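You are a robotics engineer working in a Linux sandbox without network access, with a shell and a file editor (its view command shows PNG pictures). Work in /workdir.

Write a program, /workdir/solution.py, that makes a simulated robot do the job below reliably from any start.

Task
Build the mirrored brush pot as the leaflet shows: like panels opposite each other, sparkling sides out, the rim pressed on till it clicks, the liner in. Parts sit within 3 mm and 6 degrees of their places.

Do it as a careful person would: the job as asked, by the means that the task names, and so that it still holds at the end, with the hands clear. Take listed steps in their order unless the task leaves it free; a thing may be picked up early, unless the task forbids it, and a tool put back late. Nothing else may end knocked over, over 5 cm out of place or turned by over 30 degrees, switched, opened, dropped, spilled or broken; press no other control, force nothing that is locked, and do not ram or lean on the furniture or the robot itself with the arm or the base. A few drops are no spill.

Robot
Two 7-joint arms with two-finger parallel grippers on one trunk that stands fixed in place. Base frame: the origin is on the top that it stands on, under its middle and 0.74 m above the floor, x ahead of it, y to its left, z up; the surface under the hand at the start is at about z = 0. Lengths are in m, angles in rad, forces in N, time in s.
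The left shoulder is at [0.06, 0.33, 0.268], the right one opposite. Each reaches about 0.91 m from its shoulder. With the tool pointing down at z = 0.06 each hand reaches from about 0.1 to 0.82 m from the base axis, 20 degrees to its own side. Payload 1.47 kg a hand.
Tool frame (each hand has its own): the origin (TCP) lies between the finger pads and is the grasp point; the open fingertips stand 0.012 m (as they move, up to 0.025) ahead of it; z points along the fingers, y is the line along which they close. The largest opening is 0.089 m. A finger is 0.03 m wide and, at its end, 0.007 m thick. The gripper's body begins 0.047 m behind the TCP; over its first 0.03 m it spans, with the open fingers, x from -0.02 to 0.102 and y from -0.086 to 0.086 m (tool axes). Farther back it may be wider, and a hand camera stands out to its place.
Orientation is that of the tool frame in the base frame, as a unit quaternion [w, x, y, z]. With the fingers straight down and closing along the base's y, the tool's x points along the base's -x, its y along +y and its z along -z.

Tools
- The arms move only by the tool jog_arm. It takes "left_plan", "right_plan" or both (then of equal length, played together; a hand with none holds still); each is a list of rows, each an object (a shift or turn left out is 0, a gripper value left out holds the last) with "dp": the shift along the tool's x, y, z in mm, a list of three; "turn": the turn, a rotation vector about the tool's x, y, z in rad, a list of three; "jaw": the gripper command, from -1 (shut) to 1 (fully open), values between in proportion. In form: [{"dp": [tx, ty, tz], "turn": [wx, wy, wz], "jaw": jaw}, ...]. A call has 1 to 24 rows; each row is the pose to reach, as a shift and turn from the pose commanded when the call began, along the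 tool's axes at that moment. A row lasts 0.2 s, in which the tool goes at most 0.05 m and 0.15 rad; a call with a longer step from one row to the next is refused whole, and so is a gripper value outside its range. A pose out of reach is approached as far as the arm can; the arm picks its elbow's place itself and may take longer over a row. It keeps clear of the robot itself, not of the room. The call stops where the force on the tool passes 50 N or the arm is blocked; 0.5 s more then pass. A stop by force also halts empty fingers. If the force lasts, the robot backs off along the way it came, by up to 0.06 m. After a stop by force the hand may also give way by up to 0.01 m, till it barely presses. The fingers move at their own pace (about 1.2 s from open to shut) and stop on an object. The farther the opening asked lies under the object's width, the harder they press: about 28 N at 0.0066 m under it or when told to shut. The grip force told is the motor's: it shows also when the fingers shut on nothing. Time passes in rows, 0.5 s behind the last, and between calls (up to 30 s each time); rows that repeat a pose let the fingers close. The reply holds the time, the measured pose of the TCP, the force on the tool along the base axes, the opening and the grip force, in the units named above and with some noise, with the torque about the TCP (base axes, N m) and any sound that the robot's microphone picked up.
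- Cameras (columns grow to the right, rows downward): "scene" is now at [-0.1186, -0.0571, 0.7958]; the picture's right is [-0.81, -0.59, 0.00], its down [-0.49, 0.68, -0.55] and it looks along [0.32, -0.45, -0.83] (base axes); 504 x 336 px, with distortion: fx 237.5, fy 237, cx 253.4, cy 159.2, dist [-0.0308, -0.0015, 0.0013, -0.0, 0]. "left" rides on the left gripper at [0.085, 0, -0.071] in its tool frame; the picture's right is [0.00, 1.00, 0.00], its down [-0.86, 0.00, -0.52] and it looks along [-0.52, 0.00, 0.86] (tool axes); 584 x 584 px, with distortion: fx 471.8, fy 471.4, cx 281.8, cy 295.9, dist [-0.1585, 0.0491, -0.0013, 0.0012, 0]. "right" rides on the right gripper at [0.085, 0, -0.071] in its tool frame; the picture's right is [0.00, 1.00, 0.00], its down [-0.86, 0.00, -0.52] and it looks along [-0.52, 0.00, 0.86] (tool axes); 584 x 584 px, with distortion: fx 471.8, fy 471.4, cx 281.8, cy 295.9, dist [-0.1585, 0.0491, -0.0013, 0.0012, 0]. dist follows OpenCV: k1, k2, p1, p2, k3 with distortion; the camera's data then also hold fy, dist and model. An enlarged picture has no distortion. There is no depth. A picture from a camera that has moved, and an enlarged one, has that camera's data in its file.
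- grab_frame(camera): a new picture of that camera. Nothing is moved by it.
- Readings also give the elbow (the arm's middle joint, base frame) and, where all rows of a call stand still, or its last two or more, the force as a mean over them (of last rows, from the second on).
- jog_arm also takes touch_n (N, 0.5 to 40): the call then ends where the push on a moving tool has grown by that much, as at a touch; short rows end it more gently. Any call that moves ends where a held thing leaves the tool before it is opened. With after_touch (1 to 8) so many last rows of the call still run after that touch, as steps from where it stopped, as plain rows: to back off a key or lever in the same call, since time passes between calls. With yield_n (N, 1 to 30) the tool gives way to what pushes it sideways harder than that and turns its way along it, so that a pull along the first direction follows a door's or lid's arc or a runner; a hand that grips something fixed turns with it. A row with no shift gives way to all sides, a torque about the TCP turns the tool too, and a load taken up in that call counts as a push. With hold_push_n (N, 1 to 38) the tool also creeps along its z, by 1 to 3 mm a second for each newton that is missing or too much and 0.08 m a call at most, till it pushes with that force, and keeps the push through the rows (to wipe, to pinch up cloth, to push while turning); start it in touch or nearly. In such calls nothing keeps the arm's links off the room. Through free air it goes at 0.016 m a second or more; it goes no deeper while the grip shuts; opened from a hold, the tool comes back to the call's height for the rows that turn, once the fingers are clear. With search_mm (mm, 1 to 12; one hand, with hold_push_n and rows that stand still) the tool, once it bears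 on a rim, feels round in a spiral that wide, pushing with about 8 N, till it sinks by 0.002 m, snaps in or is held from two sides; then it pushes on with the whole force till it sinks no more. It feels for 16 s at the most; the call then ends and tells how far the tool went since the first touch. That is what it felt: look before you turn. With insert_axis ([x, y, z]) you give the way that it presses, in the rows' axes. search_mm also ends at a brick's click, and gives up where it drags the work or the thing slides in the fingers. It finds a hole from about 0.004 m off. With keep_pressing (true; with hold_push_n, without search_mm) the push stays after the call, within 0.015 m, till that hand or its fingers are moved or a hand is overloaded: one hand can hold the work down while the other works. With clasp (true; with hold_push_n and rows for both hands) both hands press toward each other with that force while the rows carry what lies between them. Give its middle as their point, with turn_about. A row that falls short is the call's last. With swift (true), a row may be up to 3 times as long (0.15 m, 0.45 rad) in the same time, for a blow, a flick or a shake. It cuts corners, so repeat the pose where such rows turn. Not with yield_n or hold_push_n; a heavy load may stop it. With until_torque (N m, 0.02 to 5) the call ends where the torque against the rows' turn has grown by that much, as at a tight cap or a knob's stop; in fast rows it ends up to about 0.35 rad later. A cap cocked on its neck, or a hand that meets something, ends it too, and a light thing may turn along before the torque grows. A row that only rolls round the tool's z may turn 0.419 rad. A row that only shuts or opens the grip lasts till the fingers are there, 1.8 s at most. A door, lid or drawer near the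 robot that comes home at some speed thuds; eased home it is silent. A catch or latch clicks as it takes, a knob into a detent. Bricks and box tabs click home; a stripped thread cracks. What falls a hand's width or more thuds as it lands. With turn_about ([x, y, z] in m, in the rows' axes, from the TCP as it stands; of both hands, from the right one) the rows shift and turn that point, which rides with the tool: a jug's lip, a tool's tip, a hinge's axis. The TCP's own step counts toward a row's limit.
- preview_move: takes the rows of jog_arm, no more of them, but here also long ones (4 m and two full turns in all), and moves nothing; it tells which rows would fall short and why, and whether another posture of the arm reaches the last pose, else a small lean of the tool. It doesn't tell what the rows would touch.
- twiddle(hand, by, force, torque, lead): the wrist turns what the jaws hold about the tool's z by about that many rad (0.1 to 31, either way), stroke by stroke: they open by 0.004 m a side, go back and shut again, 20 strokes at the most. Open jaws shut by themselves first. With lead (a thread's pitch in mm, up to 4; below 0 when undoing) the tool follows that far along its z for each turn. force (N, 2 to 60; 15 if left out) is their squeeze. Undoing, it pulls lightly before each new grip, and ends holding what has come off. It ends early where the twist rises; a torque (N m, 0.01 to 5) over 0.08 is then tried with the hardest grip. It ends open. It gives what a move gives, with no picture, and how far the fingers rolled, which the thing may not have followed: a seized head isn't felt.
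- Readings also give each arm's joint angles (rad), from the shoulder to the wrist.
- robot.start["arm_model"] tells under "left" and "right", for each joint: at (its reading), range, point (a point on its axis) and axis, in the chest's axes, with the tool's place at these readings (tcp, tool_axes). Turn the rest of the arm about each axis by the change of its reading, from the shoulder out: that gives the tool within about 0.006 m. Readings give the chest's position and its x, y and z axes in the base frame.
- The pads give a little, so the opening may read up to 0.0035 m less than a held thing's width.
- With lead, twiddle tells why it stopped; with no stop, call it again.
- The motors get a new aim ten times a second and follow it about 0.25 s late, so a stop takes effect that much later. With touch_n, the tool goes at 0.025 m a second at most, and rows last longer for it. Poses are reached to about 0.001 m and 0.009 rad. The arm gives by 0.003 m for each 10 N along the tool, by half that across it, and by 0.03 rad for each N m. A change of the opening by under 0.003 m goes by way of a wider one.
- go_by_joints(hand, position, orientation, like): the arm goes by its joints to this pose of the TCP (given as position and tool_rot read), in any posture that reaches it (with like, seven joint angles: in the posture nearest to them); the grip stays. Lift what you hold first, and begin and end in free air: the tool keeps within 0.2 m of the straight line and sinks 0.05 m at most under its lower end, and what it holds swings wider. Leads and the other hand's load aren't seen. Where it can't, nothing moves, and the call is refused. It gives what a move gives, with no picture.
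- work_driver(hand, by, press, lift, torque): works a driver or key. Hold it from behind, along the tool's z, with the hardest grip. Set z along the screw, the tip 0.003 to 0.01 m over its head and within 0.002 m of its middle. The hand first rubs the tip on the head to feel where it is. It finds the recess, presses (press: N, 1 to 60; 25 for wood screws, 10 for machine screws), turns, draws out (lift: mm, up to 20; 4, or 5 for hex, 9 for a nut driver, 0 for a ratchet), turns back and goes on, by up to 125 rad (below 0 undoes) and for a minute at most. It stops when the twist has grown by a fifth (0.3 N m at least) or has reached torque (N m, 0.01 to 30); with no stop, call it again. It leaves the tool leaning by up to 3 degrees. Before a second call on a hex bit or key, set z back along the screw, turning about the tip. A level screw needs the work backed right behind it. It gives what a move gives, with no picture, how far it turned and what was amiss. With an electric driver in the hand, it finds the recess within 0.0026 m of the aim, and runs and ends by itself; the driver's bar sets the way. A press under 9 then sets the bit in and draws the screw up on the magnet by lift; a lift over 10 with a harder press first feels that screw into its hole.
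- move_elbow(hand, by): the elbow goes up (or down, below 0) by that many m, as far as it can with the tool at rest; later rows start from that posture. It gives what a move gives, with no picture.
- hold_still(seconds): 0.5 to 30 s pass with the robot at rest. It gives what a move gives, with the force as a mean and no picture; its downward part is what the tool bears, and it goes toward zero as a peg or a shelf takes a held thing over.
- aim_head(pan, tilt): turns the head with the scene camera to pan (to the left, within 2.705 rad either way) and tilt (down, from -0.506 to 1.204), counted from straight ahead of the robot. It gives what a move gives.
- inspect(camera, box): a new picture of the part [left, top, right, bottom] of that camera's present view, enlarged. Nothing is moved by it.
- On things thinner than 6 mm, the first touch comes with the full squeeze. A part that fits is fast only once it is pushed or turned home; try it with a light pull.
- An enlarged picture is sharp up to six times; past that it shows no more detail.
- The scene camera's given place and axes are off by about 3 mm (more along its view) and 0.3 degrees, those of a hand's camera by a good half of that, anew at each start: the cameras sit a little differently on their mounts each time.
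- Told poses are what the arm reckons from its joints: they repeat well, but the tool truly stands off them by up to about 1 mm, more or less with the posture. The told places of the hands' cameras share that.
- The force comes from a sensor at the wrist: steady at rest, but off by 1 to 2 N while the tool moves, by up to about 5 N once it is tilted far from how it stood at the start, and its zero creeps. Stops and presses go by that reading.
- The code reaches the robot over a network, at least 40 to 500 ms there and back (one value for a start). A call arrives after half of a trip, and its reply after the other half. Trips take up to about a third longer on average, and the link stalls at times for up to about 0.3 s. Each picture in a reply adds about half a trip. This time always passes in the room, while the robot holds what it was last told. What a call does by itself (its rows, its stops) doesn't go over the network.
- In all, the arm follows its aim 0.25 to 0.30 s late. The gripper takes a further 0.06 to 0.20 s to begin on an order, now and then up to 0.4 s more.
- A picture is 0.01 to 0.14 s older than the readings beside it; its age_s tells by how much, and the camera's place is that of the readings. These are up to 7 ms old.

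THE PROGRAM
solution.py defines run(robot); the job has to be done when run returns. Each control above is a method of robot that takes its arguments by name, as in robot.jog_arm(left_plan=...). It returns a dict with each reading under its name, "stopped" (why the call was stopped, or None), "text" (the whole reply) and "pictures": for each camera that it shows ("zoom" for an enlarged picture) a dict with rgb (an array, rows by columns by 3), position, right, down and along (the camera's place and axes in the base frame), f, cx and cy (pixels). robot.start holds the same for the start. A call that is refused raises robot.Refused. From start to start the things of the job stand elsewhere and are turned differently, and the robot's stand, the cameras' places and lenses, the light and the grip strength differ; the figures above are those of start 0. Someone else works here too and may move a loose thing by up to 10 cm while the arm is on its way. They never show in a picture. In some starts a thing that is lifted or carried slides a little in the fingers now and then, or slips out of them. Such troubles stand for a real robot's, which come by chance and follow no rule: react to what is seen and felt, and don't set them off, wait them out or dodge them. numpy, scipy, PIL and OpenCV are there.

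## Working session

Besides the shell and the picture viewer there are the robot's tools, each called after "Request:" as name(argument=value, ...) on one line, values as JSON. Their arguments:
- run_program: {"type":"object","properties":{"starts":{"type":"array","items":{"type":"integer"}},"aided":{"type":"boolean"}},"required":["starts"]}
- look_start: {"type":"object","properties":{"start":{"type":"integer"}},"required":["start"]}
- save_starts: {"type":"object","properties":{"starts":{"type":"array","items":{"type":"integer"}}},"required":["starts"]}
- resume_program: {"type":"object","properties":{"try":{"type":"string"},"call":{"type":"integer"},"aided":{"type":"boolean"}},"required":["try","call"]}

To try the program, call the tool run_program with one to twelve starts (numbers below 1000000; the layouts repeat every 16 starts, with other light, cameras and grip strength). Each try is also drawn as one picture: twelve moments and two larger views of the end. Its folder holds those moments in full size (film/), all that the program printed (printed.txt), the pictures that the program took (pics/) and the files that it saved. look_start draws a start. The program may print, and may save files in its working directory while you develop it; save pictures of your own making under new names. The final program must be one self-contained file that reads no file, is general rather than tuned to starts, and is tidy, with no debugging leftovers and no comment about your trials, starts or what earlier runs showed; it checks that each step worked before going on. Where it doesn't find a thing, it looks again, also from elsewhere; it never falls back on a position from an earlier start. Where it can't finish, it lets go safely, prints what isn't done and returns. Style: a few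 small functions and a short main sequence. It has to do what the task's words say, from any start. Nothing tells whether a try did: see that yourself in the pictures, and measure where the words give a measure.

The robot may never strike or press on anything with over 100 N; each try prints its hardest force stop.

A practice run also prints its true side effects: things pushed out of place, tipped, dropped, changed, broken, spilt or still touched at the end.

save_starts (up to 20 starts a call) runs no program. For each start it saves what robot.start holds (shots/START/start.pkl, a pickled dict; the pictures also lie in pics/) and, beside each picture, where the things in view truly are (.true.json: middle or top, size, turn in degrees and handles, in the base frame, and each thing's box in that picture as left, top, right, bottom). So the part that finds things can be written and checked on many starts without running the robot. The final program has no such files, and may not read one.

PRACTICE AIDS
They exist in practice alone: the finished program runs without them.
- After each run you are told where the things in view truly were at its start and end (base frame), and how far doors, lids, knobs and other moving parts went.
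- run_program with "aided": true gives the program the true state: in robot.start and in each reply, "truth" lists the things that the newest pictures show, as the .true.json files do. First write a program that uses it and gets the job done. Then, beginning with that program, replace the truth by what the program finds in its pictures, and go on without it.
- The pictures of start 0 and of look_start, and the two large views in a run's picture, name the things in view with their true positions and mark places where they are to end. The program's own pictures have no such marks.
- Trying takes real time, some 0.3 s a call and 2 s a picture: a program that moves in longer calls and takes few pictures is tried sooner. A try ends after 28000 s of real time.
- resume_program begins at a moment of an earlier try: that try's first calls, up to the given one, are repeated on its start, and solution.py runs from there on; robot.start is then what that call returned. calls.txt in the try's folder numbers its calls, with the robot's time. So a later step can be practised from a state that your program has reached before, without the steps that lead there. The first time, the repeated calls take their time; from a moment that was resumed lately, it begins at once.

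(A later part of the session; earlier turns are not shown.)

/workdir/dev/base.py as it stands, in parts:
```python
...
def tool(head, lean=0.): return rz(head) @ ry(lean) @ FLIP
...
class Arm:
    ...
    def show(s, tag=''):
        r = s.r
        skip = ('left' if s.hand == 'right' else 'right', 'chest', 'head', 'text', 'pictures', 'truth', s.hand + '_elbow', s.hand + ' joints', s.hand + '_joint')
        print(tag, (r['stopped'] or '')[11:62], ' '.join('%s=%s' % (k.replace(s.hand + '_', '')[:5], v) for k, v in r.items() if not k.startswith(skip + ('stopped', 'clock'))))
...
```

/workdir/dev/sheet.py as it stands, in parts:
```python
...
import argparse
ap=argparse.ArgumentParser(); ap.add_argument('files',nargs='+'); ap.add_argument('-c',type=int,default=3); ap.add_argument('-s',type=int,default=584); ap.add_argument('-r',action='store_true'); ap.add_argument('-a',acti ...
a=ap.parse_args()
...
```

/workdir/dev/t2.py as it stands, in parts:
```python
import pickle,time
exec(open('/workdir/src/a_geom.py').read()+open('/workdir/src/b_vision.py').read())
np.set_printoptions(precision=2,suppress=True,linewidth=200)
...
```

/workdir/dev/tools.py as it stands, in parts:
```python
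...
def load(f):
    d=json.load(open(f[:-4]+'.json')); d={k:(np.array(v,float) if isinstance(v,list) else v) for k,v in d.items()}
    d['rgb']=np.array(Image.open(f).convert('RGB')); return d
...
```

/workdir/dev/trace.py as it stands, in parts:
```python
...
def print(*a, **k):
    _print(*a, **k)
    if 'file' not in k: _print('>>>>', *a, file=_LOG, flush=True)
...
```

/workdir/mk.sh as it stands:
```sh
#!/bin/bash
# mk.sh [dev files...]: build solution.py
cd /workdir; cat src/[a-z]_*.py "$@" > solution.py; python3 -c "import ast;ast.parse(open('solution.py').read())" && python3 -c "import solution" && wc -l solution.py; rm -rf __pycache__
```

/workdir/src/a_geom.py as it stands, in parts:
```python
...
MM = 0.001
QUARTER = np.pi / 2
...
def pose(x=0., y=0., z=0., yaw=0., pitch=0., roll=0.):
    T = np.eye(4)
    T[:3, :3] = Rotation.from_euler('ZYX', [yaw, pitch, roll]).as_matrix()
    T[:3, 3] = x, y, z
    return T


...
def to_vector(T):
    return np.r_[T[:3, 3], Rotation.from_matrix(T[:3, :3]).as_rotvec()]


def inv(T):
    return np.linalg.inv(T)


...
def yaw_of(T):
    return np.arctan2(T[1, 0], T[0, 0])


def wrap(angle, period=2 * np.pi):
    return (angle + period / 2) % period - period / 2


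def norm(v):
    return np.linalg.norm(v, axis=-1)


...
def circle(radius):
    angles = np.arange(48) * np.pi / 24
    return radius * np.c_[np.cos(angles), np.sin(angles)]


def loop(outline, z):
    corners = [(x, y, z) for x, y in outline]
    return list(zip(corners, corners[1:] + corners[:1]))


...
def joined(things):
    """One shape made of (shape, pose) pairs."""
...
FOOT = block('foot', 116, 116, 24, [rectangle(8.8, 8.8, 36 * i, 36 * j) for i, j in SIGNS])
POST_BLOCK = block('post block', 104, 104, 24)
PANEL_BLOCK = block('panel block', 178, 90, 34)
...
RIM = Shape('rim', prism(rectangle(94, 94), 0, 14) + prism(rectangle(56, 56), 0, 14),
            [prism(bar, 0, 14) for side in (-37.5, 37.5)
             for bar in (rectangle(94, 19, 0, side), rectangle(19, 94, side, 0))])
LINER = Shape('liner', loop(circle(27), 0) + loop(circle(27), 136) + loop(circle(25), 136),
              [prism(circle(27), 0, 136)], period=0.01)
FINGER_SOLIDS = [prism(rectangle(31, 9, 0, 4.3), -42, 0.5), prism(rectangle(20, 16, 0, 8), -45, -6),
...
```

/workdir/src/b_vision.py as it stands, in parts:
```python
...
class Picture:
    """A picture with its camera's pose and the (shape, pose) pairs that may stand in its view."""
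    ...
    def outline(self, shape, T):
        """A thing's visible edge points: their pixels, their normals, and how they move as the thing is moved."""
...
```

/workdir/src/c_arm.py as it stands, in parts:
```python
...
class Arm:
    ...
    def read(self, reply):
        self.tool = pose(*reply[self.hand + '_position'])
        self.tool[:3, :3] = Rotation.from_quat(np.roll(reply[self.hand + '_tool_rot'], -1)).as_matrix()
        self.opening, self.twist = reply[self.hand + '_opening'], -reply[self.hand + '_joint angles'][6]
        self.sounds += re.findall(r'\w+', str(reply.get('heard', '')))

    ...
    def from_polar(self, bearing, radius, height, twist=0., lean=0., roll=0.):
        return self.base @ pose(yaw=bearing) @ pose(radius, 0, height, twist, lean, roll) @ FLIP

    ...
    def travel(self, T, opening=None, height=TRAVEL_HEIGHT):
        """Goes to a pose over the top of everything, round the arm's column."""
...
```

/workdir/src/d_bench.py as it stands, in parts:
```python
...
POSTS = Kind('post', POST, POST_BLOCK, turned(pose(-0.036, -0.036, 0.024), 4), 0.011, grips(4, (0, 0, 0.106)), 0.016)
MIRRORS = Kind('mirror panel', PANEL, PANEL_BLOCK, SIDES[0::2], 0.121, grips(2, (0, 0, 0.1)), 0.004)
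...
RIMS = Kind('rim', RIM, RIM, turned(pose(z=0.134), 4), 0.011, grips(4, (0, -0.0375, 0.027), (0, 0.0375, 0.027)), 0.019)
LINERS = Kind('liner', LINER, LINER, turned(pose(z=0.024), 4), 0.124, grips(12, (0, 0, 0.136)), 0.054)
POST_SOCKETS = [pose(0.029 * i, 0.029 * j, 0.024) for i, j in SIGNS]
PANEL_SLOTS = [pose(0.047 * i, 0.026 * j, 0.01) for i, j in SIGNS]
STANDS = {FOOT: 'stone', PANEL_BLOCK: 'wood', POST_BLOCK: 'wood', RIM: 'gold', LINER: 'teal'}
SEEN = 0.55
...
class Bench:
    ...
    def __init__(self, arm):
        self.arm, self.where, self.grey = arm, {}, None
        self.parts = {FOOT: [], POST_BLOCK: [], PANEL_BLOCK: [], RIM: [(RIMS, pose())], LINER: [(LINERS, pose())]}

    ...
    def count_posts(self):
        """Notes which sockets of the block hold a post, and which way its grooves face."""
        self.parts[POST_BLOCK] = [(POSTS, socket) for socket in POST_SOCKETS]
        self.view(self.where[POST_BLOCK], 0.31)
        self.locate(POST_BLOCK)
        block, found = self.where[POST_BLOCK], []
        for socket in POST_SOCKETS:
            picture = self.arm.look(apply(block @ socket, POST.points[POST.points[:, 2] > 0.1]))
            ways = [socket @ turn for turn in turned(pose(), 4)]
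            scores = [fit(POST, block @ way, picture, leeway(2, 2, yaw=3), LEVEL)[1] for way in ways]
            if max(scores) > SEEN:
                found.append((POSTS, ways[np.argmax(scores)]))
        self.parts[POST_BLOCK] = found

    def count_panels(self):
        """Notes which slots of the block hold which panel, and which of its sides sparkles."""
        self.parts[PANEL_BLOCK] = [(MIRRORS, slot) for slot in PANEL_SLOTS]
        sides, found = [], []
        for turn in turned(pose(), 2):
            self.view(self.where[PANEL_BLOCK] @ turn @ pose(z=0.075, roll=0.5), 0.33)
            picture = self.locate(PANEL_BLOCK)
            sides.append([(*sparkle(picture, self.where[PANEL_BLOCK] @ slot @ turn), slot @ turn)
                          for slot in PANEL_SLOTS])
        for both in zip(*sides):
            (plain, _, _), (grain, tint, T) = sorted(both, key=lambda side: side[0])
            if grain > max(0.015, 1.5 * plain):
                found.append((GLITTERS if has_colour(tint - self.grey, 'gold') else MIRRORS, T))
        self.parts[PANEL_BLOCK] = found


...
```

```bash
cd /workdir && cat runs/012_start13/log.txt | cut -c1-200 | head -50; ls runs/012_start13/pics | grep png | tr '\n' ' '
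cat > dev/lib.py <<'E'
import pickle,time,json,sys,glob,os
from PIL import Image
exec(''.join(open(f).read() for f in sorted(glob.glob('/workdir/src/[a-z]_*.py'))))
np.set_printoptions(precision=2,suppress=True,linewidth=200)
SHAPES={v.name:v for v in list(globals().values()) if isinstance(v,Shape)}
def mmdeg(v): return np.r_[v[:3]*1000,np.degrees(v[3:])]
def draw(pic,items,txt='',k=1,every=1):
    im=np.clip(255*(pic.rgb/max(np.percentile(pic.rgb,99),1))**0.8,0,255).astype(np.uint8); im=cv2.resize(im,None,fx=k,fy=k,interpolation=cv2.INTER_CUBIC if k>1 else cv2.INTER_AREA)
    for sh,T in items:
        for u in pic.outline(sh,T)[0][::every]:
            x,y=np.round((u+.5)*k-.5).astype(int); im[y,x]=(255,0,255) if sh.name not in ('post','rim') else (0,0,255)
    im=np.ascontiguousarray(im[::-1,::-1])
    cv2.putText(im,txt,(3,14),0,0.5,(0,255,0)); return im
def sheet(ims,c,out='/tmp/v.png'):
    h=max(i.shape[0] for i in ims); w=max(i.shape[1] for i in ims); W=np.zeros((h*((len(ims)+c-1)//c),w*min(c,len(ims)),3),np.uint8)
    for i,m in enumerate(ims): W[h*(i//c):h*(i//c)+m.shape[0],w*(i%c):w*(i%c)+m.shape[1]]=m
    Image.fromarray(W).save(out)
def rundir(r): return glob.glob(f'/workdir/runs/{r.replace("_","_start") if "start" not in r else os.path.basename(r)}')[0]
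def fits(r): return pickle.load(open(rundir(r)+'/fits.pkl','rb'))
def rgbof(r,n): return np.array(Image.open(glob.glob(rundir(r)+'/pics/%03d_*.png'%n)[0]).convert('RGB'))
def unpack(r,f):
    un=lambda L:[(SHAPES[n],M) for n,M in L]
    return joined(un(f['shape'])),Picture(dict(f['data'],rgb=rgbof(r,f['data']['n'])),f['camera'],un(f['in_view']))
E
cat > dev/show.py <<'E'
exec(open('/workdir/dev/lib.py').read())
# show.py cols scale run:fit,fit ...
ims=[]
for a in sys.argv[3:]:
    r,ks=a.split(':'); F=fits(r)
    for k in ks.split(','):
        raw=k.endswith('r'); k=int(k.rstrip('r')); f=F[k]; sh,p=unpack(r,f)
        ims.append(draw(p,[] if raw else [(sh,f['T'])],'%s #%d %s %.2f'%(r,k,f['who'][:22],f['score']),float(sys.argv[2])))
sheet(ims,int(sys.argv[1]))
E
python3 dev/show.py 3 0.9 012_13:0,1,2,3,4,4r
```

```text
2 t1 move<run [  68.5 -730.3  351.4] F [-0.1  0.   0.2] o88.7 g0 q7 1.59  
3 t3 move<run [  68.5 -730.3  351.3] F [ 0.1  0.  -0.1] o88.7 g0 q7 1.59  
5 t9 travel<survey [ 111.9 -624.7  419.5] F [ 0.1  0.1 -0.1] o88.7 g0 q7 0.25  
6 t10 travel<survey [ 112.  -626.3  420.6] F [-0.2  0.2 -0.3] o88.7 g0 q7 0.26  
8 t13 travel<survey [ 306.1 -501.1  419.6] F [ 0.1 -0.2  0.2] o88.7 g0 q7 0.01  
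10 t16 travel<survey [ 355.3 -278.3  420.7] F [ 0.1 -0.3  0. ] o88.7 g0 q7 -0.23  
12 t19 travel<survey [232.2 -84.2 420.8] F [-0.1 -0.3  0. ] o88.7 g0 q7 -0.46  
14 t26 travel<view [ 318.6 -333.2  350.5] F [-0.1  0.2 -0.1] o88.7 g0 q7 0.88  
15 t29 travel<view [ 278.1 -428.5  255.8] F [0.5 0.4 0.1] o88.7 g0 q7 1.46  
   fit#0 pic16 locate<confirm foot 0.78 [ 0.2  1.  -2.4  0.   0.  -0.1] ERR [-1.   0.9 -2.4] yaw -0.1 tilt 0/0.0 0.3s
17 t36 travel<view [ 283.9 -617.1  258.3] F [-0.1  0.2  0.1] o88.7 g0 q7 0.24  
   fit#1 pic18 locate<confirm panel block 0.84 [ 0.4  1.1 -0.6  0.   0.   0.6] ERR [-0.   0.4 -0.6] yaw 0.6 tilt 0/0.0 0.3s
19 t42 travel<view [ 303.  -408.9  319.3] F [-0.2 -0.1  0. ] o88.7 g0 q7 -1.09  
20 t46 travel<view [ 284.9 -336.2  256.7] F [-0.1 -0.1 -0.1] o88.7 g0 q7 -1.65  
   fit#2 pic21 locate<confirm post block 0.57 [-1.  -1.2 -1.4  0.   0.   1. ] ERR [ 0.  -0.2 -1.4] yaw 0.0 tilt 0/0.0 0.2s
22 t51 travel<view [ 117.1 -178.5  256.3] F [ 0.  -0.1  0. ] o88.7 g0 q7 -1.87  
   fit#3 pic23 locate<confirm rim 0.87 [-0.9 -0.2 -1.3  0.   0.  -0.9] ERR [ 0.4 -0.6 -1.3] yaw 0.1 tilt 0/0.0 0.2s
24 t57 travel<view [ 329.  -336.9  320. ] F [-0.1  0.   0.2] o88.7 g0 q7 -0.99  
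25 t63 travel<view [ 181.5 -708.4  256.7] F [ 0.  -0.1  0.4] o88.7 g0 q7 -0.15  
   fit#4 pic26 locate<confirm liner 0.37 [ 0.8  1.   1.7 -0.   0.   0.1] ERR [-0.2  0.   1.7] yaw 0.1 tilt 0/0.0 0.1s
27 t67 travel<survey [  -2.8 -684.3  479.5] F [0.1 0.2 0. ] o88.7 g0 q7 0.19  
29 t70 travel<survey [ 266.  -624.   479.5] F [-0.2  0.1  0.1] o88.7 g0 q7 -0.02  
31 t74 travel<survey [ 414.9 -392.6  480. ] F [-0.1 -0.4  0.1] o88.7 g0 q7 -0.23  
33 t78 travel<survey [ 355.7 -124.1  479.2] F [-0.4 -0.3 -0.1] o88.7 g0 q7 -0.46  
35 t84 travel<view [ 178.2 -708.1  319.4] F [-0.2  0.1 -0.1] o88.7 g0 q7 -0.26  
36 t85 travel<view [ 181.4 -707.8  256.7] F [ 0.1 -0.1 -0.1] o88.7 g0 q7 -0.31  
   fit#5 pic37 locate<confirm liner 0.40 [ 0.6  1.2  2.1 -0.  -0.  -0.1] ERR [-0.4  0.2  2.1] yaw -0.2 tilt 0/0.0 0.2s
38 t89 travel<survey [ 186.1 -546.6  400.3] F [-0.1 -0.1  0.3] o88.7 g0 q7 -0.08  
40 t92 travel<survey [ 301.2 -394.3  400.1] F [-0.3 -0.4 -0.2] o88.7 g0 q7 -0.35  
42 t95 travel<survey [ 276.7 -205.   399.4] F [-0.3 -0.6  0.2] o88.7 g0 q7 -0.61  
44 t98 travel<survey [124.8 -88.4 400.8] F [ 0.1 -0.6  0.1] o88.7 g0 q7 -0.84  
46 t104 travel<view [ 192.5 -618.3  322.3] F [0.1 0.  0. ] o88.7 g0 q7 -0.40  
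47 t106 travel<view [ 180.7 -708.3  257.6] F [ 0.5 -0.2  0.4] o88.7 g0 q7 -0.44  
   fit#6 pic48 locate<confirm liner 0.38 [ 1.1  2.   0.8 -0.   0.  -0. ] ERR [0.1 1.  0.8] yaw -0.0 tilt 0/0.0 0.2s
>>>> Traceback (most recent call last):
  File "solution.py", line 796, in run
    try: _run(_Robot(robot))
         ~~~~^^^^^^^^^^^^^^^
  File "solution.py", line 714, in run
    bench.survey(list(STANDS))
    ~~~~~~~~~~~~^^^^^^^^^^^^^^
  File "solution.py", line 539, in survey
    raise Trouble('the %s was not found' % stand.name)
<run_path>.Trouble: the liner was not found

000_left.png 000_right.png 000_scene.png 001_left.png 004_right.png 008_right.png 010_right.png 013_right.png 015_right.png 019_zoom.png 022_zoom.png 026_zoom.png 029_zoom.png 034_zoom.png 036_right.png 039_right.png 041_right.png 044_right.png 048_zoom.png 050_right.png 053_right.png 055_right.png 058_right.png 062_zoom.png Traceback (most recent call last):
  File "/workdir/dev/show.py", line 7, in <module>
    raw=k.endswith('r'); k=int(k.rstrip('r')); f=F[k]; sh,p=unpack(r,f)
                                                            ~~~~~~^^^^^
  File "<string>", line 23, in unpack
  File "<string>", line 20, in rgbof
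IndexError: list index out of range
```

View /tmp/v.png

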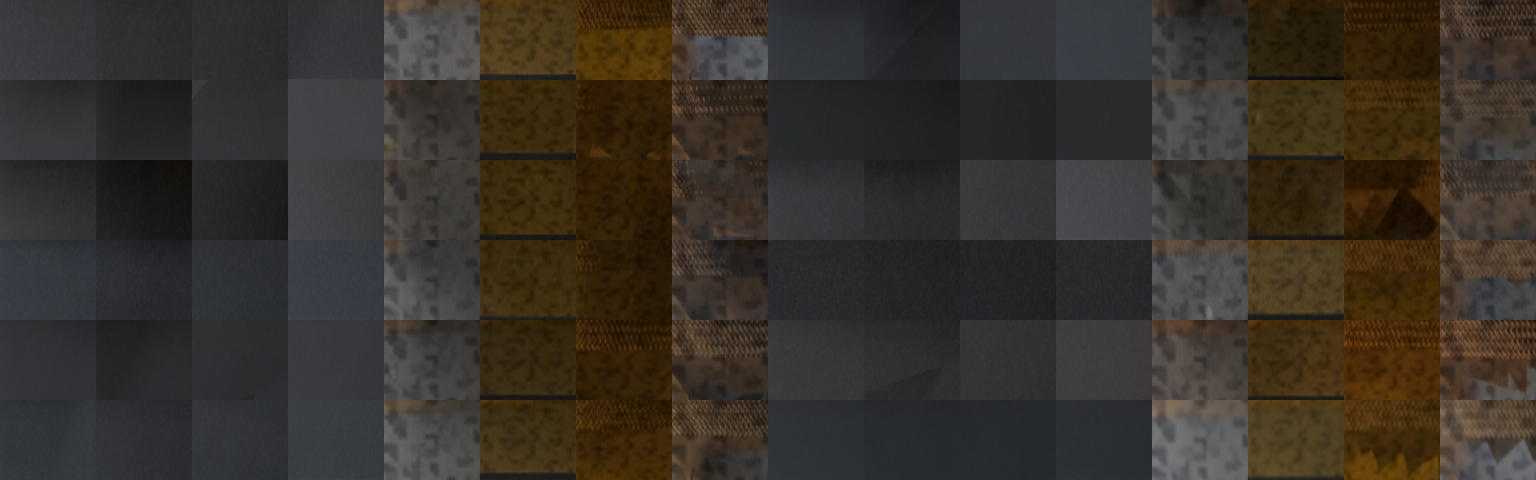

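```bash
cd /workdir && python3 - <<'E'
s=open('dev/lib.py').read()
s=s[:s.index('def rgbof')]+'''_IDX={}
def rgbof(r,d):
    if r not in _IDX: _IDX[r]=[(f,json.load(open(f))) for f in sorted(glob.glob(rundir(r)+'/pics/*.json')) if 'true' not in f]
    f=min(_IDX[r],key=lambda e:norm(np.subtract(e[1]['position'],d['position']))*1000+sum(abs(e[1][k]-d[k]) for k in('f','cx','cy'))+100*abs(e[1].get('age_s',0)-d.get('age_s',0)))[0]
    return np.array(Image.open(f[:-5]+'.png').convert('RGB'))
def unpack(r,f):
    un=lambda L:[(SHAPES[n],M) for n,M in L]
    return joined(un(f['shape'])),Picture(dict(f['data'],rgb=rgbof(r,f['data'])),f['camera'],un(f['in_view']))
'''
open('dev/lib.py','w').write(s)
E
python3 dev/show.py 3 0.8 012_13:0,1,2,3,4,4r; head -20 runs/012_start13/calls.txt | cut -c1-150
```

```text
1 0.1 s grab_frame
2 1.2 s jog_arm
3 3.4 s jog_arm
4 3.4 s grab_frame
5 8.8 s jog_arm
6 9.6 s jog_arm
7 9.6 s grab_frame
8 12.8 s jog_arm
9 12.9 s grab_frame
10 16.1 s jog_arm
11 16.1 s grab_frame
12 19.4 s jog_arm
13 19.4 s grab_frame
14 25.9 s jog_arm
15 29.1 s jog_arm
16 29.2 s inspect
17 35.9 s jog_arm
18 36.0 s inspect
19 42.5 s jog_arm
20 45.5 s jog_arm
```

View /tmp/v.png

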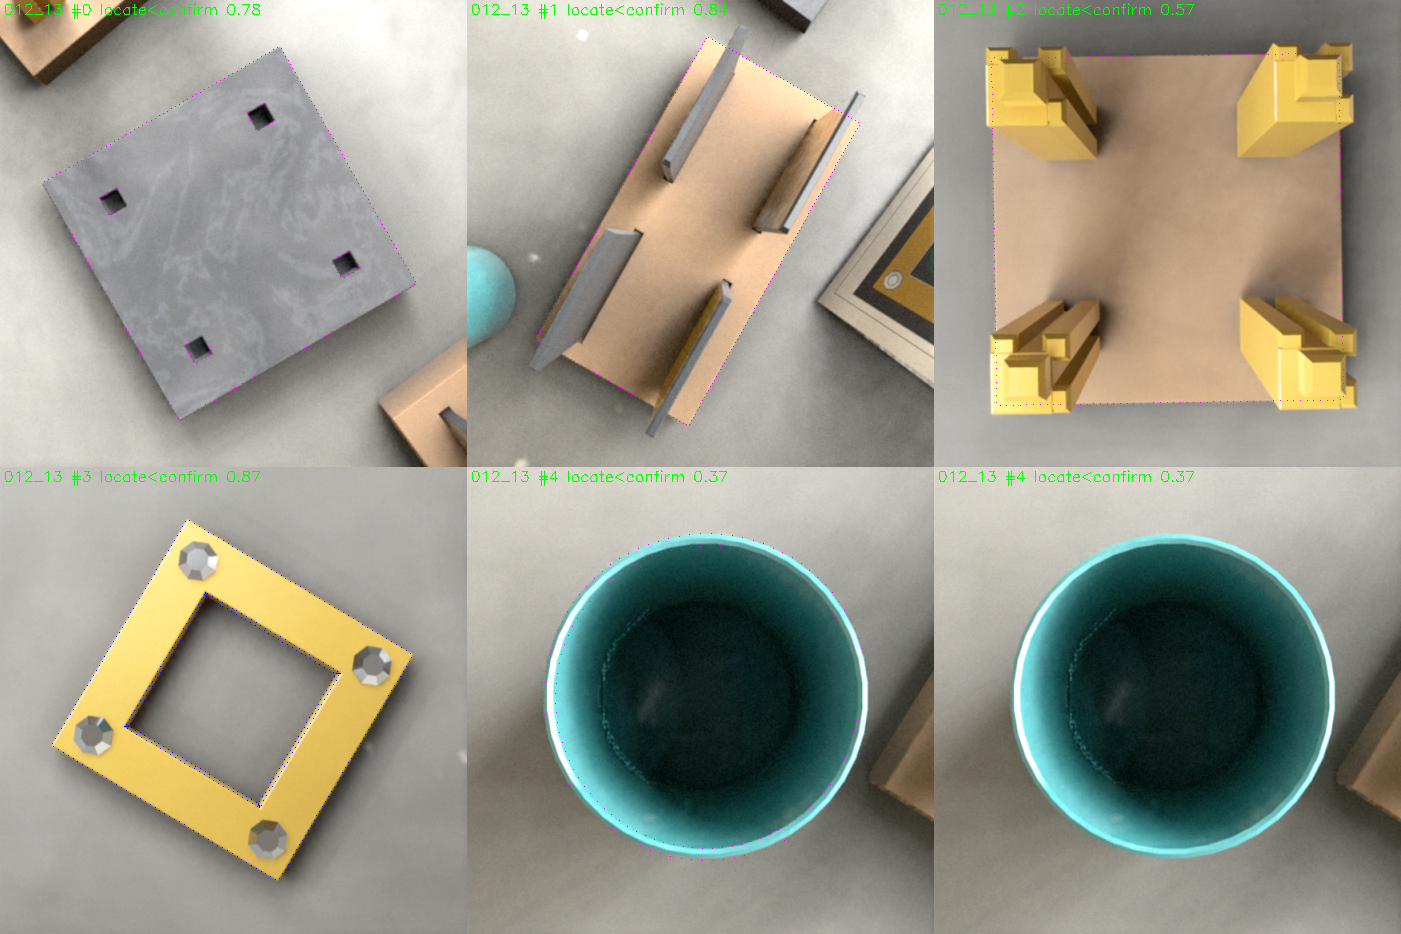

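```bash
cd /workdir && python3 - <<'E'
s=open('src/a_geom.py').read()
s=s.replace("""loop(circle(27), 0) + loop(circle(27), 136) + loop(circle(25), 136),
              [prism""","""loop(circle(27), 0) + loop(circle(27), 136), [prism""")
open('src/a_geom.py','w').write(s)
s=open('src/d_bench.py').read()
s=s.replace("STANDS = {","""UNSORTED = {POST_BLOCK: [(copy(POSTS), T) for T in POST_SOCKETS], PANEL_BLOCK: [(copy(MIRRORS), T) for T in PANEL_SLOTS]}
STANDS = {""")
s=s.replace("{FOOT: [], POST_BLOCK: [], PANEL_BLOCK: [], RIM: [(RIMS, pose())], LINER: [(LINERS, pose())]}","{FOOT: [], RIM: [(RIMS, pose())], LINER: [(LINERS, pose())], **UNSORTED}")
s=s.replace("[(POSTS, socket) for socket in POST_SOCKETS]","UNSORTED[POST_BLOCK]").replace("[(MIRRORS, slot) for slot in PANEL_SLOTS]","UNSORTED[PANEL_BLOCK]")
open('src/d_bench.py','w').write(s)
E
./mk.sh dev/trace.py; python3 -c "
from copy import copy
from collections import namedtuple
K=namedtuple('K','a'); k=K(1); print(copy(k) is k)"
```

```text
798 solution.py
False
```

Request:
run_program(starts=[13], aided=true)

```text
start 13: the program ran to its end; ended at 159 s after 77 calls; force stops 0; side effects: pot post3 is still touched; picture: runs/013_start13/film.png
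truly, at the start (base frame, m): stone pot foot middle [0.255, -0.458, 0.012], turned -9.0 degrees; grooved post middle [0.254, -0.273, 0.079], turned -179.0 degrees; crushed mirror panel middle [0.277, -0.602, 0.064], turned -93.0 degrees; grooved post middle [0.255, -0.331, 0.079], turned -179.0 degrees; glitter panel middle [0.269, -0.695, 0.064], turned -93.0 degrees; grooved post middle [0.312, -0.272, 0.079], turned -179.0 degrees; crushed mirror panel middle [0.329, -0.604, 0.064], turned -93.0 degrees; grooved post middle [0.313, -0.33, 0.079], turned -179.0 degrees; glitter panel middle [0.321, -0.698, 0.064], turned -93.0 degrees; teal pot liner middle [0.201, -0.739, 0.068], turned -173.0 degrees; square pot rim middle [0.084, -0.16, 0.009], turned -151.0 degrees; braced canvas middle [0.27, -0.005, 0.008], turned 0.0 degrees; short frame moulding middle [0.275, 0.117, 0.011], turned -180.0 degrees; post block middle [0.284, -0.301, 0.012], turned -89.0 degrees; short frame moulding middle [0.275, 0.195, 0.011], turned -180.0 degrees; panel block middle [0.299, -0.65, 0.017], turned -93.0 degrees
truly, at the end (base frame, m): stone pot foot middle [0.255, -0.458, 0.012], turned -9.0 degrees; grooved post middle [0.254, -0.273, 0.079], turned -179.0 degrees; crushed mirror panel middle [0.277, -0.602, 0.064], turned -93.0 degrees; grooved post middle [0.284, -0.499, 0.079], turned 81.0 degrees; glitter panel middle [0.269, -0.695, 0.064], turned -93.0 degrees; grooved post middle [0.312, -0.272, 0.079], turned -179.0 degrees; crushed mirror panel middle [0.329, -0.604, 0.064], turned -93.0 degrees; grooved post middle [0.286, -0.103, 0.373], turned -135.0 degrees; glitter panel middle [0.321, -0.698, 0.064], turned -93.0 degrees; teal pot liner middle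 [0.201, -0.739, 0.068], turned -173.0 degrees; square pot rim middle [0.084, -0.16, 0.009], turned -151.0 degrees; short frame moulding middle [0.275, 0.195, 0.011], turned -180.0 degrees; short frame moulding middle [0.275, 0.117, 0.011], turned -180.0 degrees; picture frame leaflet middle [0.569, 0.42, 0.133], turned -90.0 degrees; braced canvas middle [0.27, -0.005, 0.008], turned 0.0 degrees; post block middle [0.284, -0.301, 0.012], turned -89.0 degrees
trouble 1 the post is not seen in the fingers
  odd grooved post [0.171, -0.634, 0.373] 110.0 26
  odd grooved post [0.362, -0.44, 0.373] 160.0 26
  odd grooved post [0.286, -0.103, 0.373] -135.0 26
```

```bash
cd /workdir && grep -v travel runs/013_start13/log.txt | cut -c1-170 | sed -n 7,75p | sed 's/  */ /g'
```

```text
 fit#4 pic26 locate<confirm liner 0.67 [ 1. 1.6 -2.9 -0. 0. 0.6] ERR [ 0. 0.6 -2.9] yaw -0.1 tilt 0/0.0 0.1s
 fit#5 pic29 locate<calibrate foot 0.74 [ 0.3 -1.2 0.2 -0. 0.1 0. ] ERR [ 0.6 0.6 -1.5] yaw -0.1 tilt 0/0.1 0.4s
 fit#6 pic31 locate<calibrate foot 0.77 [-0.6 0.4 0.9 0.1 0. 0. ] ERR [ 0.2 0.1 -0.7] yaw -0.1 tilt 0/0.1 0.4s
 fit#7 pic33 locate<calibrate foot 0.88 [ 0.1 0.7 -0.5 0. 0.1 0. ] ERR [-0.6 0.3 -1.2] yaw -0.1 tilt 0/0.2 0.3s
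 fit#8 pic36 locate<count_posts post block 0.94 [-1. -0.5 0.8 -0. 0. -0.1] ERR [-0.6 -1.1 -0. ] yaw 0.0 tilt 0/0.0 0.1s
 fit#9 pic37 count_posts<add post 0.33 [ 0.2 -0.2 0.8 -0. -0.1 0.7] ERR [ 0.1 -0.7 0.8] yaw -179.2 tilt 0/0.1 0.2s
 fit#10 pic37 count_posts<add post 0.48 [-0.2 -0.2 1.2 -0. 0.1 0.7] ERR [ 0.1 -0.7 1.2] yaw -89.3 tilt 0/0.1 0.2s
 fit#11 pic37 count_posts<add post 0.80 [-0.2 0.2 1.9 0.1 0. 0.7] ERR [ 0.1 -0.7 1.9] yaw 0.7 tilt 0/0.1 0.1s
 fit#12 pic37 count_posts<add post 0.44 [ 0.2 0.2 1. 0.1 -0.1 0.7] ERR [ 0.1 -0.7 1. ] yaw 90.7 tilt 0/0.1 0.2s
 fit#13 pic38 count_posts<add post 0.50 [ 0.6 -0.4 0.3 -0. -0. -0.2] ERR [ 0.5 -0.9 0.2] yaw 179.8 tilt 0/0.0 0.3s
 fit#14 pic38 count_posts<add post 0.50 [-0.4 -0.6 -0.1 -0. 0. -0.2] ERR [ 0.5 -0.9 -0.1] yaw -90.2 tilt 0/0.1 0.2s
 fit#15 pic38 count_posts<add post 0.65 [-0.6 0.4 -0.1 0. 0. -0.2] ERR [ 0.5 -0.9 -0.1] yaw -0.2 tilt 0/0.1 0.3s
 fit#16 pic38 count_posts<add post 0.73 [ 0.4 0.6 0.3 0. -0. -0.2] ERR [ 0.5 -0.9 0.2] yaw 89.8 tilt 0/0.1 0.1s
 fit#17 pic39 count_posts<add post 0.72 [ 0.4 -0.3 1.6 -0. -0.1 0.1] ERR [ 0.3 -0.8 1.5] yaw -179.9 tilt 0/0.1 0.1s
 fit#18 pic39 count_posts<add post 0.76 [-0.2 -0.4 0.8 -0.1 0. 0.1] ERR [ 0.3 -0.8 0.8] yaw -89.9 tilt 0/0.1 0.2s
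 fit#19 pic39 count_posts<add post 0.74 [-0.4 0.2 0.7 0.1 0.1 0.1] ERR [ 0.3 -0.8 0.7] yaw 0.1 tilt 0/0.1 0.2s
 fit#20 pic39 count_posts<add post 0.68 [ 0.2 0.4 0.8 0.1 -0.1 0.1] ERR [ 0.3 -0.8 0.7] yaw 90.1 tilt 0/0.1 0.2s
 fit#21 pic40 count_posts<add post 0.43 [ 0.2 -0.1 0.6 -0. -0. 0.2] ERR [ 0.1 -0.7 0.5] yaw -179.8 tilt 0/0.0 0.2s
 fit#22 pic40 count_posts<add post 0.72 [-0.1 -0.2 0.7 -0. 0. 0.2] ERR [ 0.1 -0.7 0.6] yaw -89.8 tilt 0/0.1 0.1s
 fit#23 pic40 count_posts<add post 0.80 [-0.3 0.1 0.3 0. 0. 0.2] ERR [ 0.1 -0.7 0.3] yaw 0.2 tilt 0/0.1 0.2s
 fit#24 pic40 count_posts<add post 0.55 [ 0.1 0.2 0.4 0. -0. 0.2] ERR [ 0.1 -0.7 0.3] yaw 90.2 tilt 0/0.0 0.1s
 fit#25 pic43 locate<take_hold post block 0.94 [ 0.6 1. -0.3 0. -0. 0.1] ERR [ 0. -0.1 -0.4] yaw 0.1 tilt 0/0.0 0.3s
44 t104 move<take_hold [ 255.7 -330.5 184.5] F [-0.4 -0.3 -0.2] o34.0 g0 q7 -0.10 
45 t106 move<take_hold [ 255.8 -330.7 131. ] F [ 0.1 -0.4 0.1] o34.0 g0 q7 -0.10 
46 t107 move<take_hold [ 255.4 -330.7 129.3] F [ 0.1 -0.1 0. ] o34.0 g0 q7 -0.10 
47 t108 grip<take_hold [ 255.3 -330.7 129.3] F [ 0.2 -0.3 0.3] o16.0 g28 q7 -0.10 
48 t110 move<add [ 254.9 -330.9 159.7] F [ 0.1 -0.2 -0.8] o16.0 g28 q7 -0.10 
 fit#26 pic51 measure_held<insert post 0.76 [ 0. -0. -1.1 0.1 -0.1 0. ] ERR [-0. -0.3 0.4] yaw 0.2 tilt 0/0.2 0.1s
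 fit#27 pic52 locate<insert foot 0.73 [-0.1 -0. 1.8 0.1 -0.1 -0. ] ERR [-0.6 0.1 0.6] yaw -0.1 tilt 0/0.2 0.4s
53 t119 move<insert [ 284.2 -498.9 147.6] F [-0.1 -0.3 -0.8] o16.0 g28 q7 1.03 
54 t120 move<insert [ 284.2 -498.7 144.1] F [-0.1 -0.2 -0.6] o16.0 g28 q7 1.02 
55 t122 move<insert [ 285. -499.6 129.3] F [-0.2 0.1 0.5] o16.0 g28 q7 1.03 row 10 (right hand): the force on the tool changed by as much 
56 t123 grip<let_go [ 284.4 -499.2 129.4] F [0. 0. 0.4] o31.1 g0 q7 1.03 
57 t125 move<let_go [ 283.8 -498.9 199.3] F [ 0.1 -0.2 0.2] o31.1 g0 q7 1.03 
 fit#28 pic58 locate<check_seated foot 0.72 [ 0.1 -0.3 -0.4 0. -0.1 0. ] ERR [-0.2 0.2 0.2] yaw -0.0 tilt 0/0.2 0.4s
 fit#29 pic59 check_seated<add post 0.82 [-0.3 0.4 0.7 -0.1 0.1 -0.1] ERR [ 0.3 -0.3 0.7] yaw -0.2 tilt 0/0.0 0.1s
 fit#30 pic62 locate<take_hold post block 0.87 [-0.4 0. -0. 0. 0.1 0. ] ERR [-0.4 -0.1 -0.4] yaw 0.1 tilt 0/0.1 0.2s
63 t134 move<take_hold [ 313.1 -329.3 185.5] F [-0.1 -0.3 0.2] o34.4 g0 q7 -0.09 
64 t136 move<take_hold [ 312.3 -329.6 128.7] F [0.1 0. 0.3] o34.4 g0 q7 -0.10 
65 t137 move<take_hold [ 313.9 -329.8 130.9] F [-0.1 0. 0.1] o34.4 g0 q7 -0.09 
66 t139 grip<take_hold [ 314. -329.8 130.9] F [-0.1 0. 0.3] o16.0 g28 q7 -0.09 
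67 t140 move<add [ 314.1 -329.1 160.5] F [ 0. -0.1 -0.6] o16.0 g28 q7 -0.09 
 fit#31 pic70 measure_held<insert post 0.29 [-0.7 -0.2 0.2 0. -0.4 -0. ] ERR [ 0.1 -0.3 1. ] yaw 89.7 tilt 0/0.6 0.2s
>>>> trouble 1 the post is not seen in the fingers
>>>> odd grooved post [0.171, -0.634, 0.373] 110.0 26
>>>> odd grooved post [0.362, -0.44, 0.373] 160.0 26
>>>> odd grooved post [0.286, -0.103, 0.373] -135.0 26
```

```bash
cd /workdir && python3 dev/show.py 4 0.75 013_13:11,15,19,23,11r,15r,19r,23r
```

```text
(no output)
```

View /tmp/v.png

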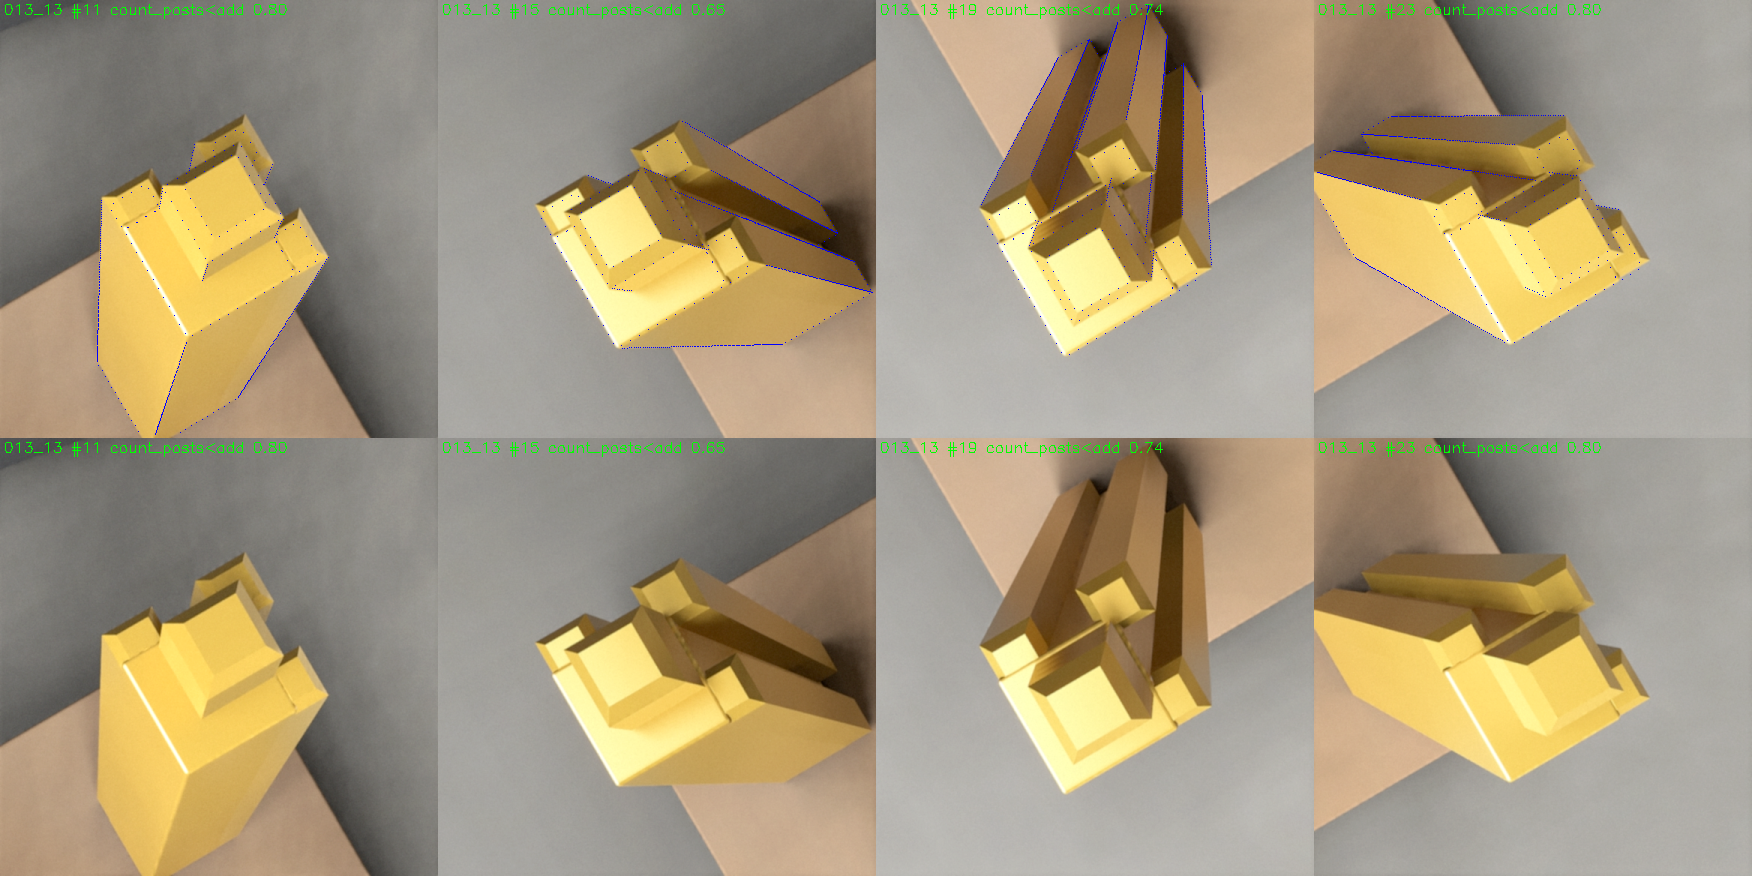

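```bash
cd /workdir && cat > dev/t6.py <<'E'
exec(open('/workdir/dev/lib.py').read())
for r in sys.argv[1:]:
    F=[f for f in fits(r) if f['who'].startswith('count_posts')]; o=[]
    for k in range(0,len(F),4):
        sh,p=unpack(r,F[k])
        t=min((t for t in F[k]['data']['truth'] if 'grooved' in t['name']),key=lambda t:norm(t['centre'][:2]-F[k]['T'][:2,3]))
        e={int(round(wrap(yaw_of(f['T'])-np.radians(t['yaw']))/QUARTER))%4:(f['score']-.35)*len(p.outline(sh,f['T'])[0]) for f in F[k:k+4]}
        o.append('%3d:%3d'%(e[0],e[0]-max(e[1],e[2],e[3])))
    print(r,' '.join(o))
E
python3 dev/t6.py 013_13
cat > dev/x1.py <<'E'
def run(robot):
    np.set_printoptions(precision=2, suppress=True, linewidth=250)
    a = Arm(robot, 'right'); T = a.from_polar(-0.6, 0.22, 0.25, 0.5); a.travel(T); a.read(robot.hold_still(seconds=1)); aim = a.tool.copy()
    def e(): v = to_vector(inv(aim) @ a.tool); return np.r_[v[:3] * 1000, v[3:] * 1000].round(1)
    for d in ([0,0,10],[0,0,0],[1,0,0],[1,0,0],[-1,0,0],[-.5,0,0],[0,.5,0],[0,.5,0],[0,-1,0],[0,0,1],[0,0,4],[0,0,4],[0,0,4],[0,0,4],[0,0,30],[0,0,-30]):
        a.read(robot.jog_arm(right_plan=[dict(dp=d)])); aim = aim @ pose(*np.array(d) * MM); o = [e()]
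        for s in (0.5, 2): a.read(robot.hold_still(seconds=s)); o.append(e())
        print(d, *o)
E
./mk.sh dev/x1.py
```

```text
013_13 224:125 258: 59 427:107 366:129
735 solution.py
```

Request:
run_program(starts=[13], aided=true)

```text
start 13: the program ran to its end; ended at 80 s after 52 calls; force stops 0; side effects: none; picture: runs/014_start13/film.png
truly, at the start (base frame, m): stone pot foot middle [0.255, -0.458, 0.012], turned -9.0 degrees; grooved post middle [0.254, -0.273, 0.079], turned -179.0 degrees; crushed mirror panel middle [0.277, -0.602, 0.064], turned -93.0 degrees; grooved post middle [0.255, -0.331, 0.079], turned -179.0 degrees; glitter panel middle [0.269, -0.695, 0.064], turned -93.0 degrees; grooved post middle [0.312, -0.272, 0.079], turned -179.0 degrees; crushed mirror panel middle [0.329, -0.604, 0.064], turned -93.0 degrees; grooved post middle [0.313, -0.33, 0.079], turned -179.0 degrees; glitter panel middle [0.321, -0.698, 0.064], turned -93.0 degrees; teal pot liner middle [0.201, -0.739, 0.068], turned -173.0 degrees; square pot rim middle [0.084, -0.16, 0.009], turned -151.0 degrees; braced canvas middle [0.27, -0.005, 0.008], turned 0.0 degrees; short frame moulding middle [0.275, 0.117, 0.011], turned -180.0 degrees; post block middle [0.284, -0.301, 0.012], turned -89.0 degrees; short frame moulding middle [0.275, 0.195, 0.011], turned -180.0 degrees; panel block middle [0.299, -0.65, 0.017], turned -93.0 degrees
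truly, at the end (base frame, m): stone pot foot middle [0.255, -0.458, 0.012], turned -9.0 degrees; grooved post middle [0.254, -0.273, 0.079], turned -179.0 degrees; crushed mirror panel middle [0.277, -0.602, 0.064], turned -93.0 degrees; grooved post middle [0.255, -0.331, 0.079], turned -179.0 degrees; glitter panel middle [0.269, -0.695, 0.064], turned -93.0 degrees; grooved post middle [0.312, -0.272, 0.079], turned -179.0 degrees; crushed mirror panel middle [0.329, -0.604, 0.064], turned -93.0 degrees; grooved post middle [0.313, -0.33, 0.079], turned -179.0 degrees; glitter panel middle [0.321, -0.698, 0.064], turned -93.0 degrees; teal pot liner middle [0.201, -0.739, 0.068], turned -173.0 degrees; square pot rim middle [0.084, -0.16, 0.009], turned -151.0 degrees; post block middle [0.284, -0.301, 0.012], turned -89.0 degrees; panel block middle [0.299, -0.65, 0.017], turned -93.0 degrees; brush pot leaflet middle [0.507, -0.464, 0.133], turned -100.0 degrees; braced canvas middle [0.27, -0.005, 0.008], turned 0.0 degrees; short frame moulding middle [0.275, 0.117, 0.011], turned -180.0 degrees
[0, 0, 10] [ 0.1 -0.  -0.3  0.   0.  -0. ] [ 0.2 -0.1 -0.6  0.   0.  -0. ] [ 0.2 -0.1 -0.6  0.   0.  -0. ]
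[0, 0, 0] [ 0.2 -0.1 -0.6  0.   0.  -0. ] [ 0.2 -0.1 -0.6  0.   0.  -0. ] [ 0.2 -0.1 -0.6  0.   0.  -0. ]
[1, 0, 0] [ 0.5 -0.   0.5  0.   0.  -2. ] [ 0.5  0.1  0.3  0.   0.  -0. ] [ 0.5  0.1  0.4  0.   0.  -0. ]
[1, 0, 0] [ 0.3  0.4 -0.7  0.   0.  -2. ] [ 0.3  0.4 -0.7  0.   0.  -0. ] [ 0.3  0.4 -0.7  0.   0.  -0. ]
[-1, 0, 0] [ 0.6 -0.3 -0.4  0.1  2.  -0. ] [ 0.7 -0.2 -0.3  0.   0.  -2. ] [ 0.7 -0.2 -0.3  0.   0.  -0. ]
[-0.5, 0, 0] [ 1.2 -0.2 -0.4  0.   0.  -0. ] [ 1.2 -0.2 -0.3  0.   0.  -0. ] [ 1.2 -0.2 -0.3  0.   0.  -2. ]
[0, 0.5, 0] [ 0.1  0.2 -0.4  0.   0.  -0. ] [ 0.2  0.2 -0.4  0.   0.  -0. ] [ 0.2  0.2 -0.4  0.   0.  -0. ]
[0, 0.5, 0] [ 0.2 -0.3 -0.4  0.   0.  -0. ] [ 0.2 -0.3 -0.4  0.   0.  -0. ] [ 0.2 -0.3 -0.4  0.   0.  -0. ]
[0, -1, 0] [ 0.2  0.7 -0.4  0.   0.  -0. ] [ 0.2  0.7 -0.4  0.   0.  -0. ] [ 0.2  0.7 -0.4  0.   0.  -0. ]
[0, 0, 1] [ 1.  -0.1 -0.3  0.   0.  -2. ] [ 1.  -0.  -0.4  0.   0.  -0. ] [ 1.  -0.1 -0.4  0.   0.  -0. ]
[0, 0, 4] [ 1.2 -0.1  0.1  0.   0.  -0. ] [ 1.1 -0.2  0.1  0.   0.  -0. ] [ 1.1 -0.2  0.1  0.   0.  -0. ]
[0, 0, 4] [ 0.9  0.1  0.5  0.   0.  -0. ] [ 1.1  0.1  0.1  0.   0.  -0. ] [ 1.1  0.1  0.1  0.   0.  -0. ]
[0, 0, 4] [ 1.2  0.   0.   0.   0.  -0. ] [ 1.1 -0.1  0.   0.   0.  -0. ] [ 1.1 -0.1  0.   0.   0.  -0. ]
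[0, 0, 4] [ 0.   0.4 -0.1  0.   0.  -0. ] [ 0.7  0.1 -0.3  0.   0.  -0. ] [ 0.7  0.1 -0.3  0.   0.  -0. ]
[0, 0, 30] [ 0.7  0.2  0.2  0.   0.  -0. ] [ 0.6  0.1  0.1  0.   0.  -0. ] [ 0.6  0.1  0.1  0.   0.  -0. ]
[0, 0, -30] [-0.  -0.3 -0.4 -1.9  2.1 -2. ] [-0.1 -0.2  0.   0.   0.  -0. ] [-0.1 -0.2  0.   0.   0.  -0. ]
```

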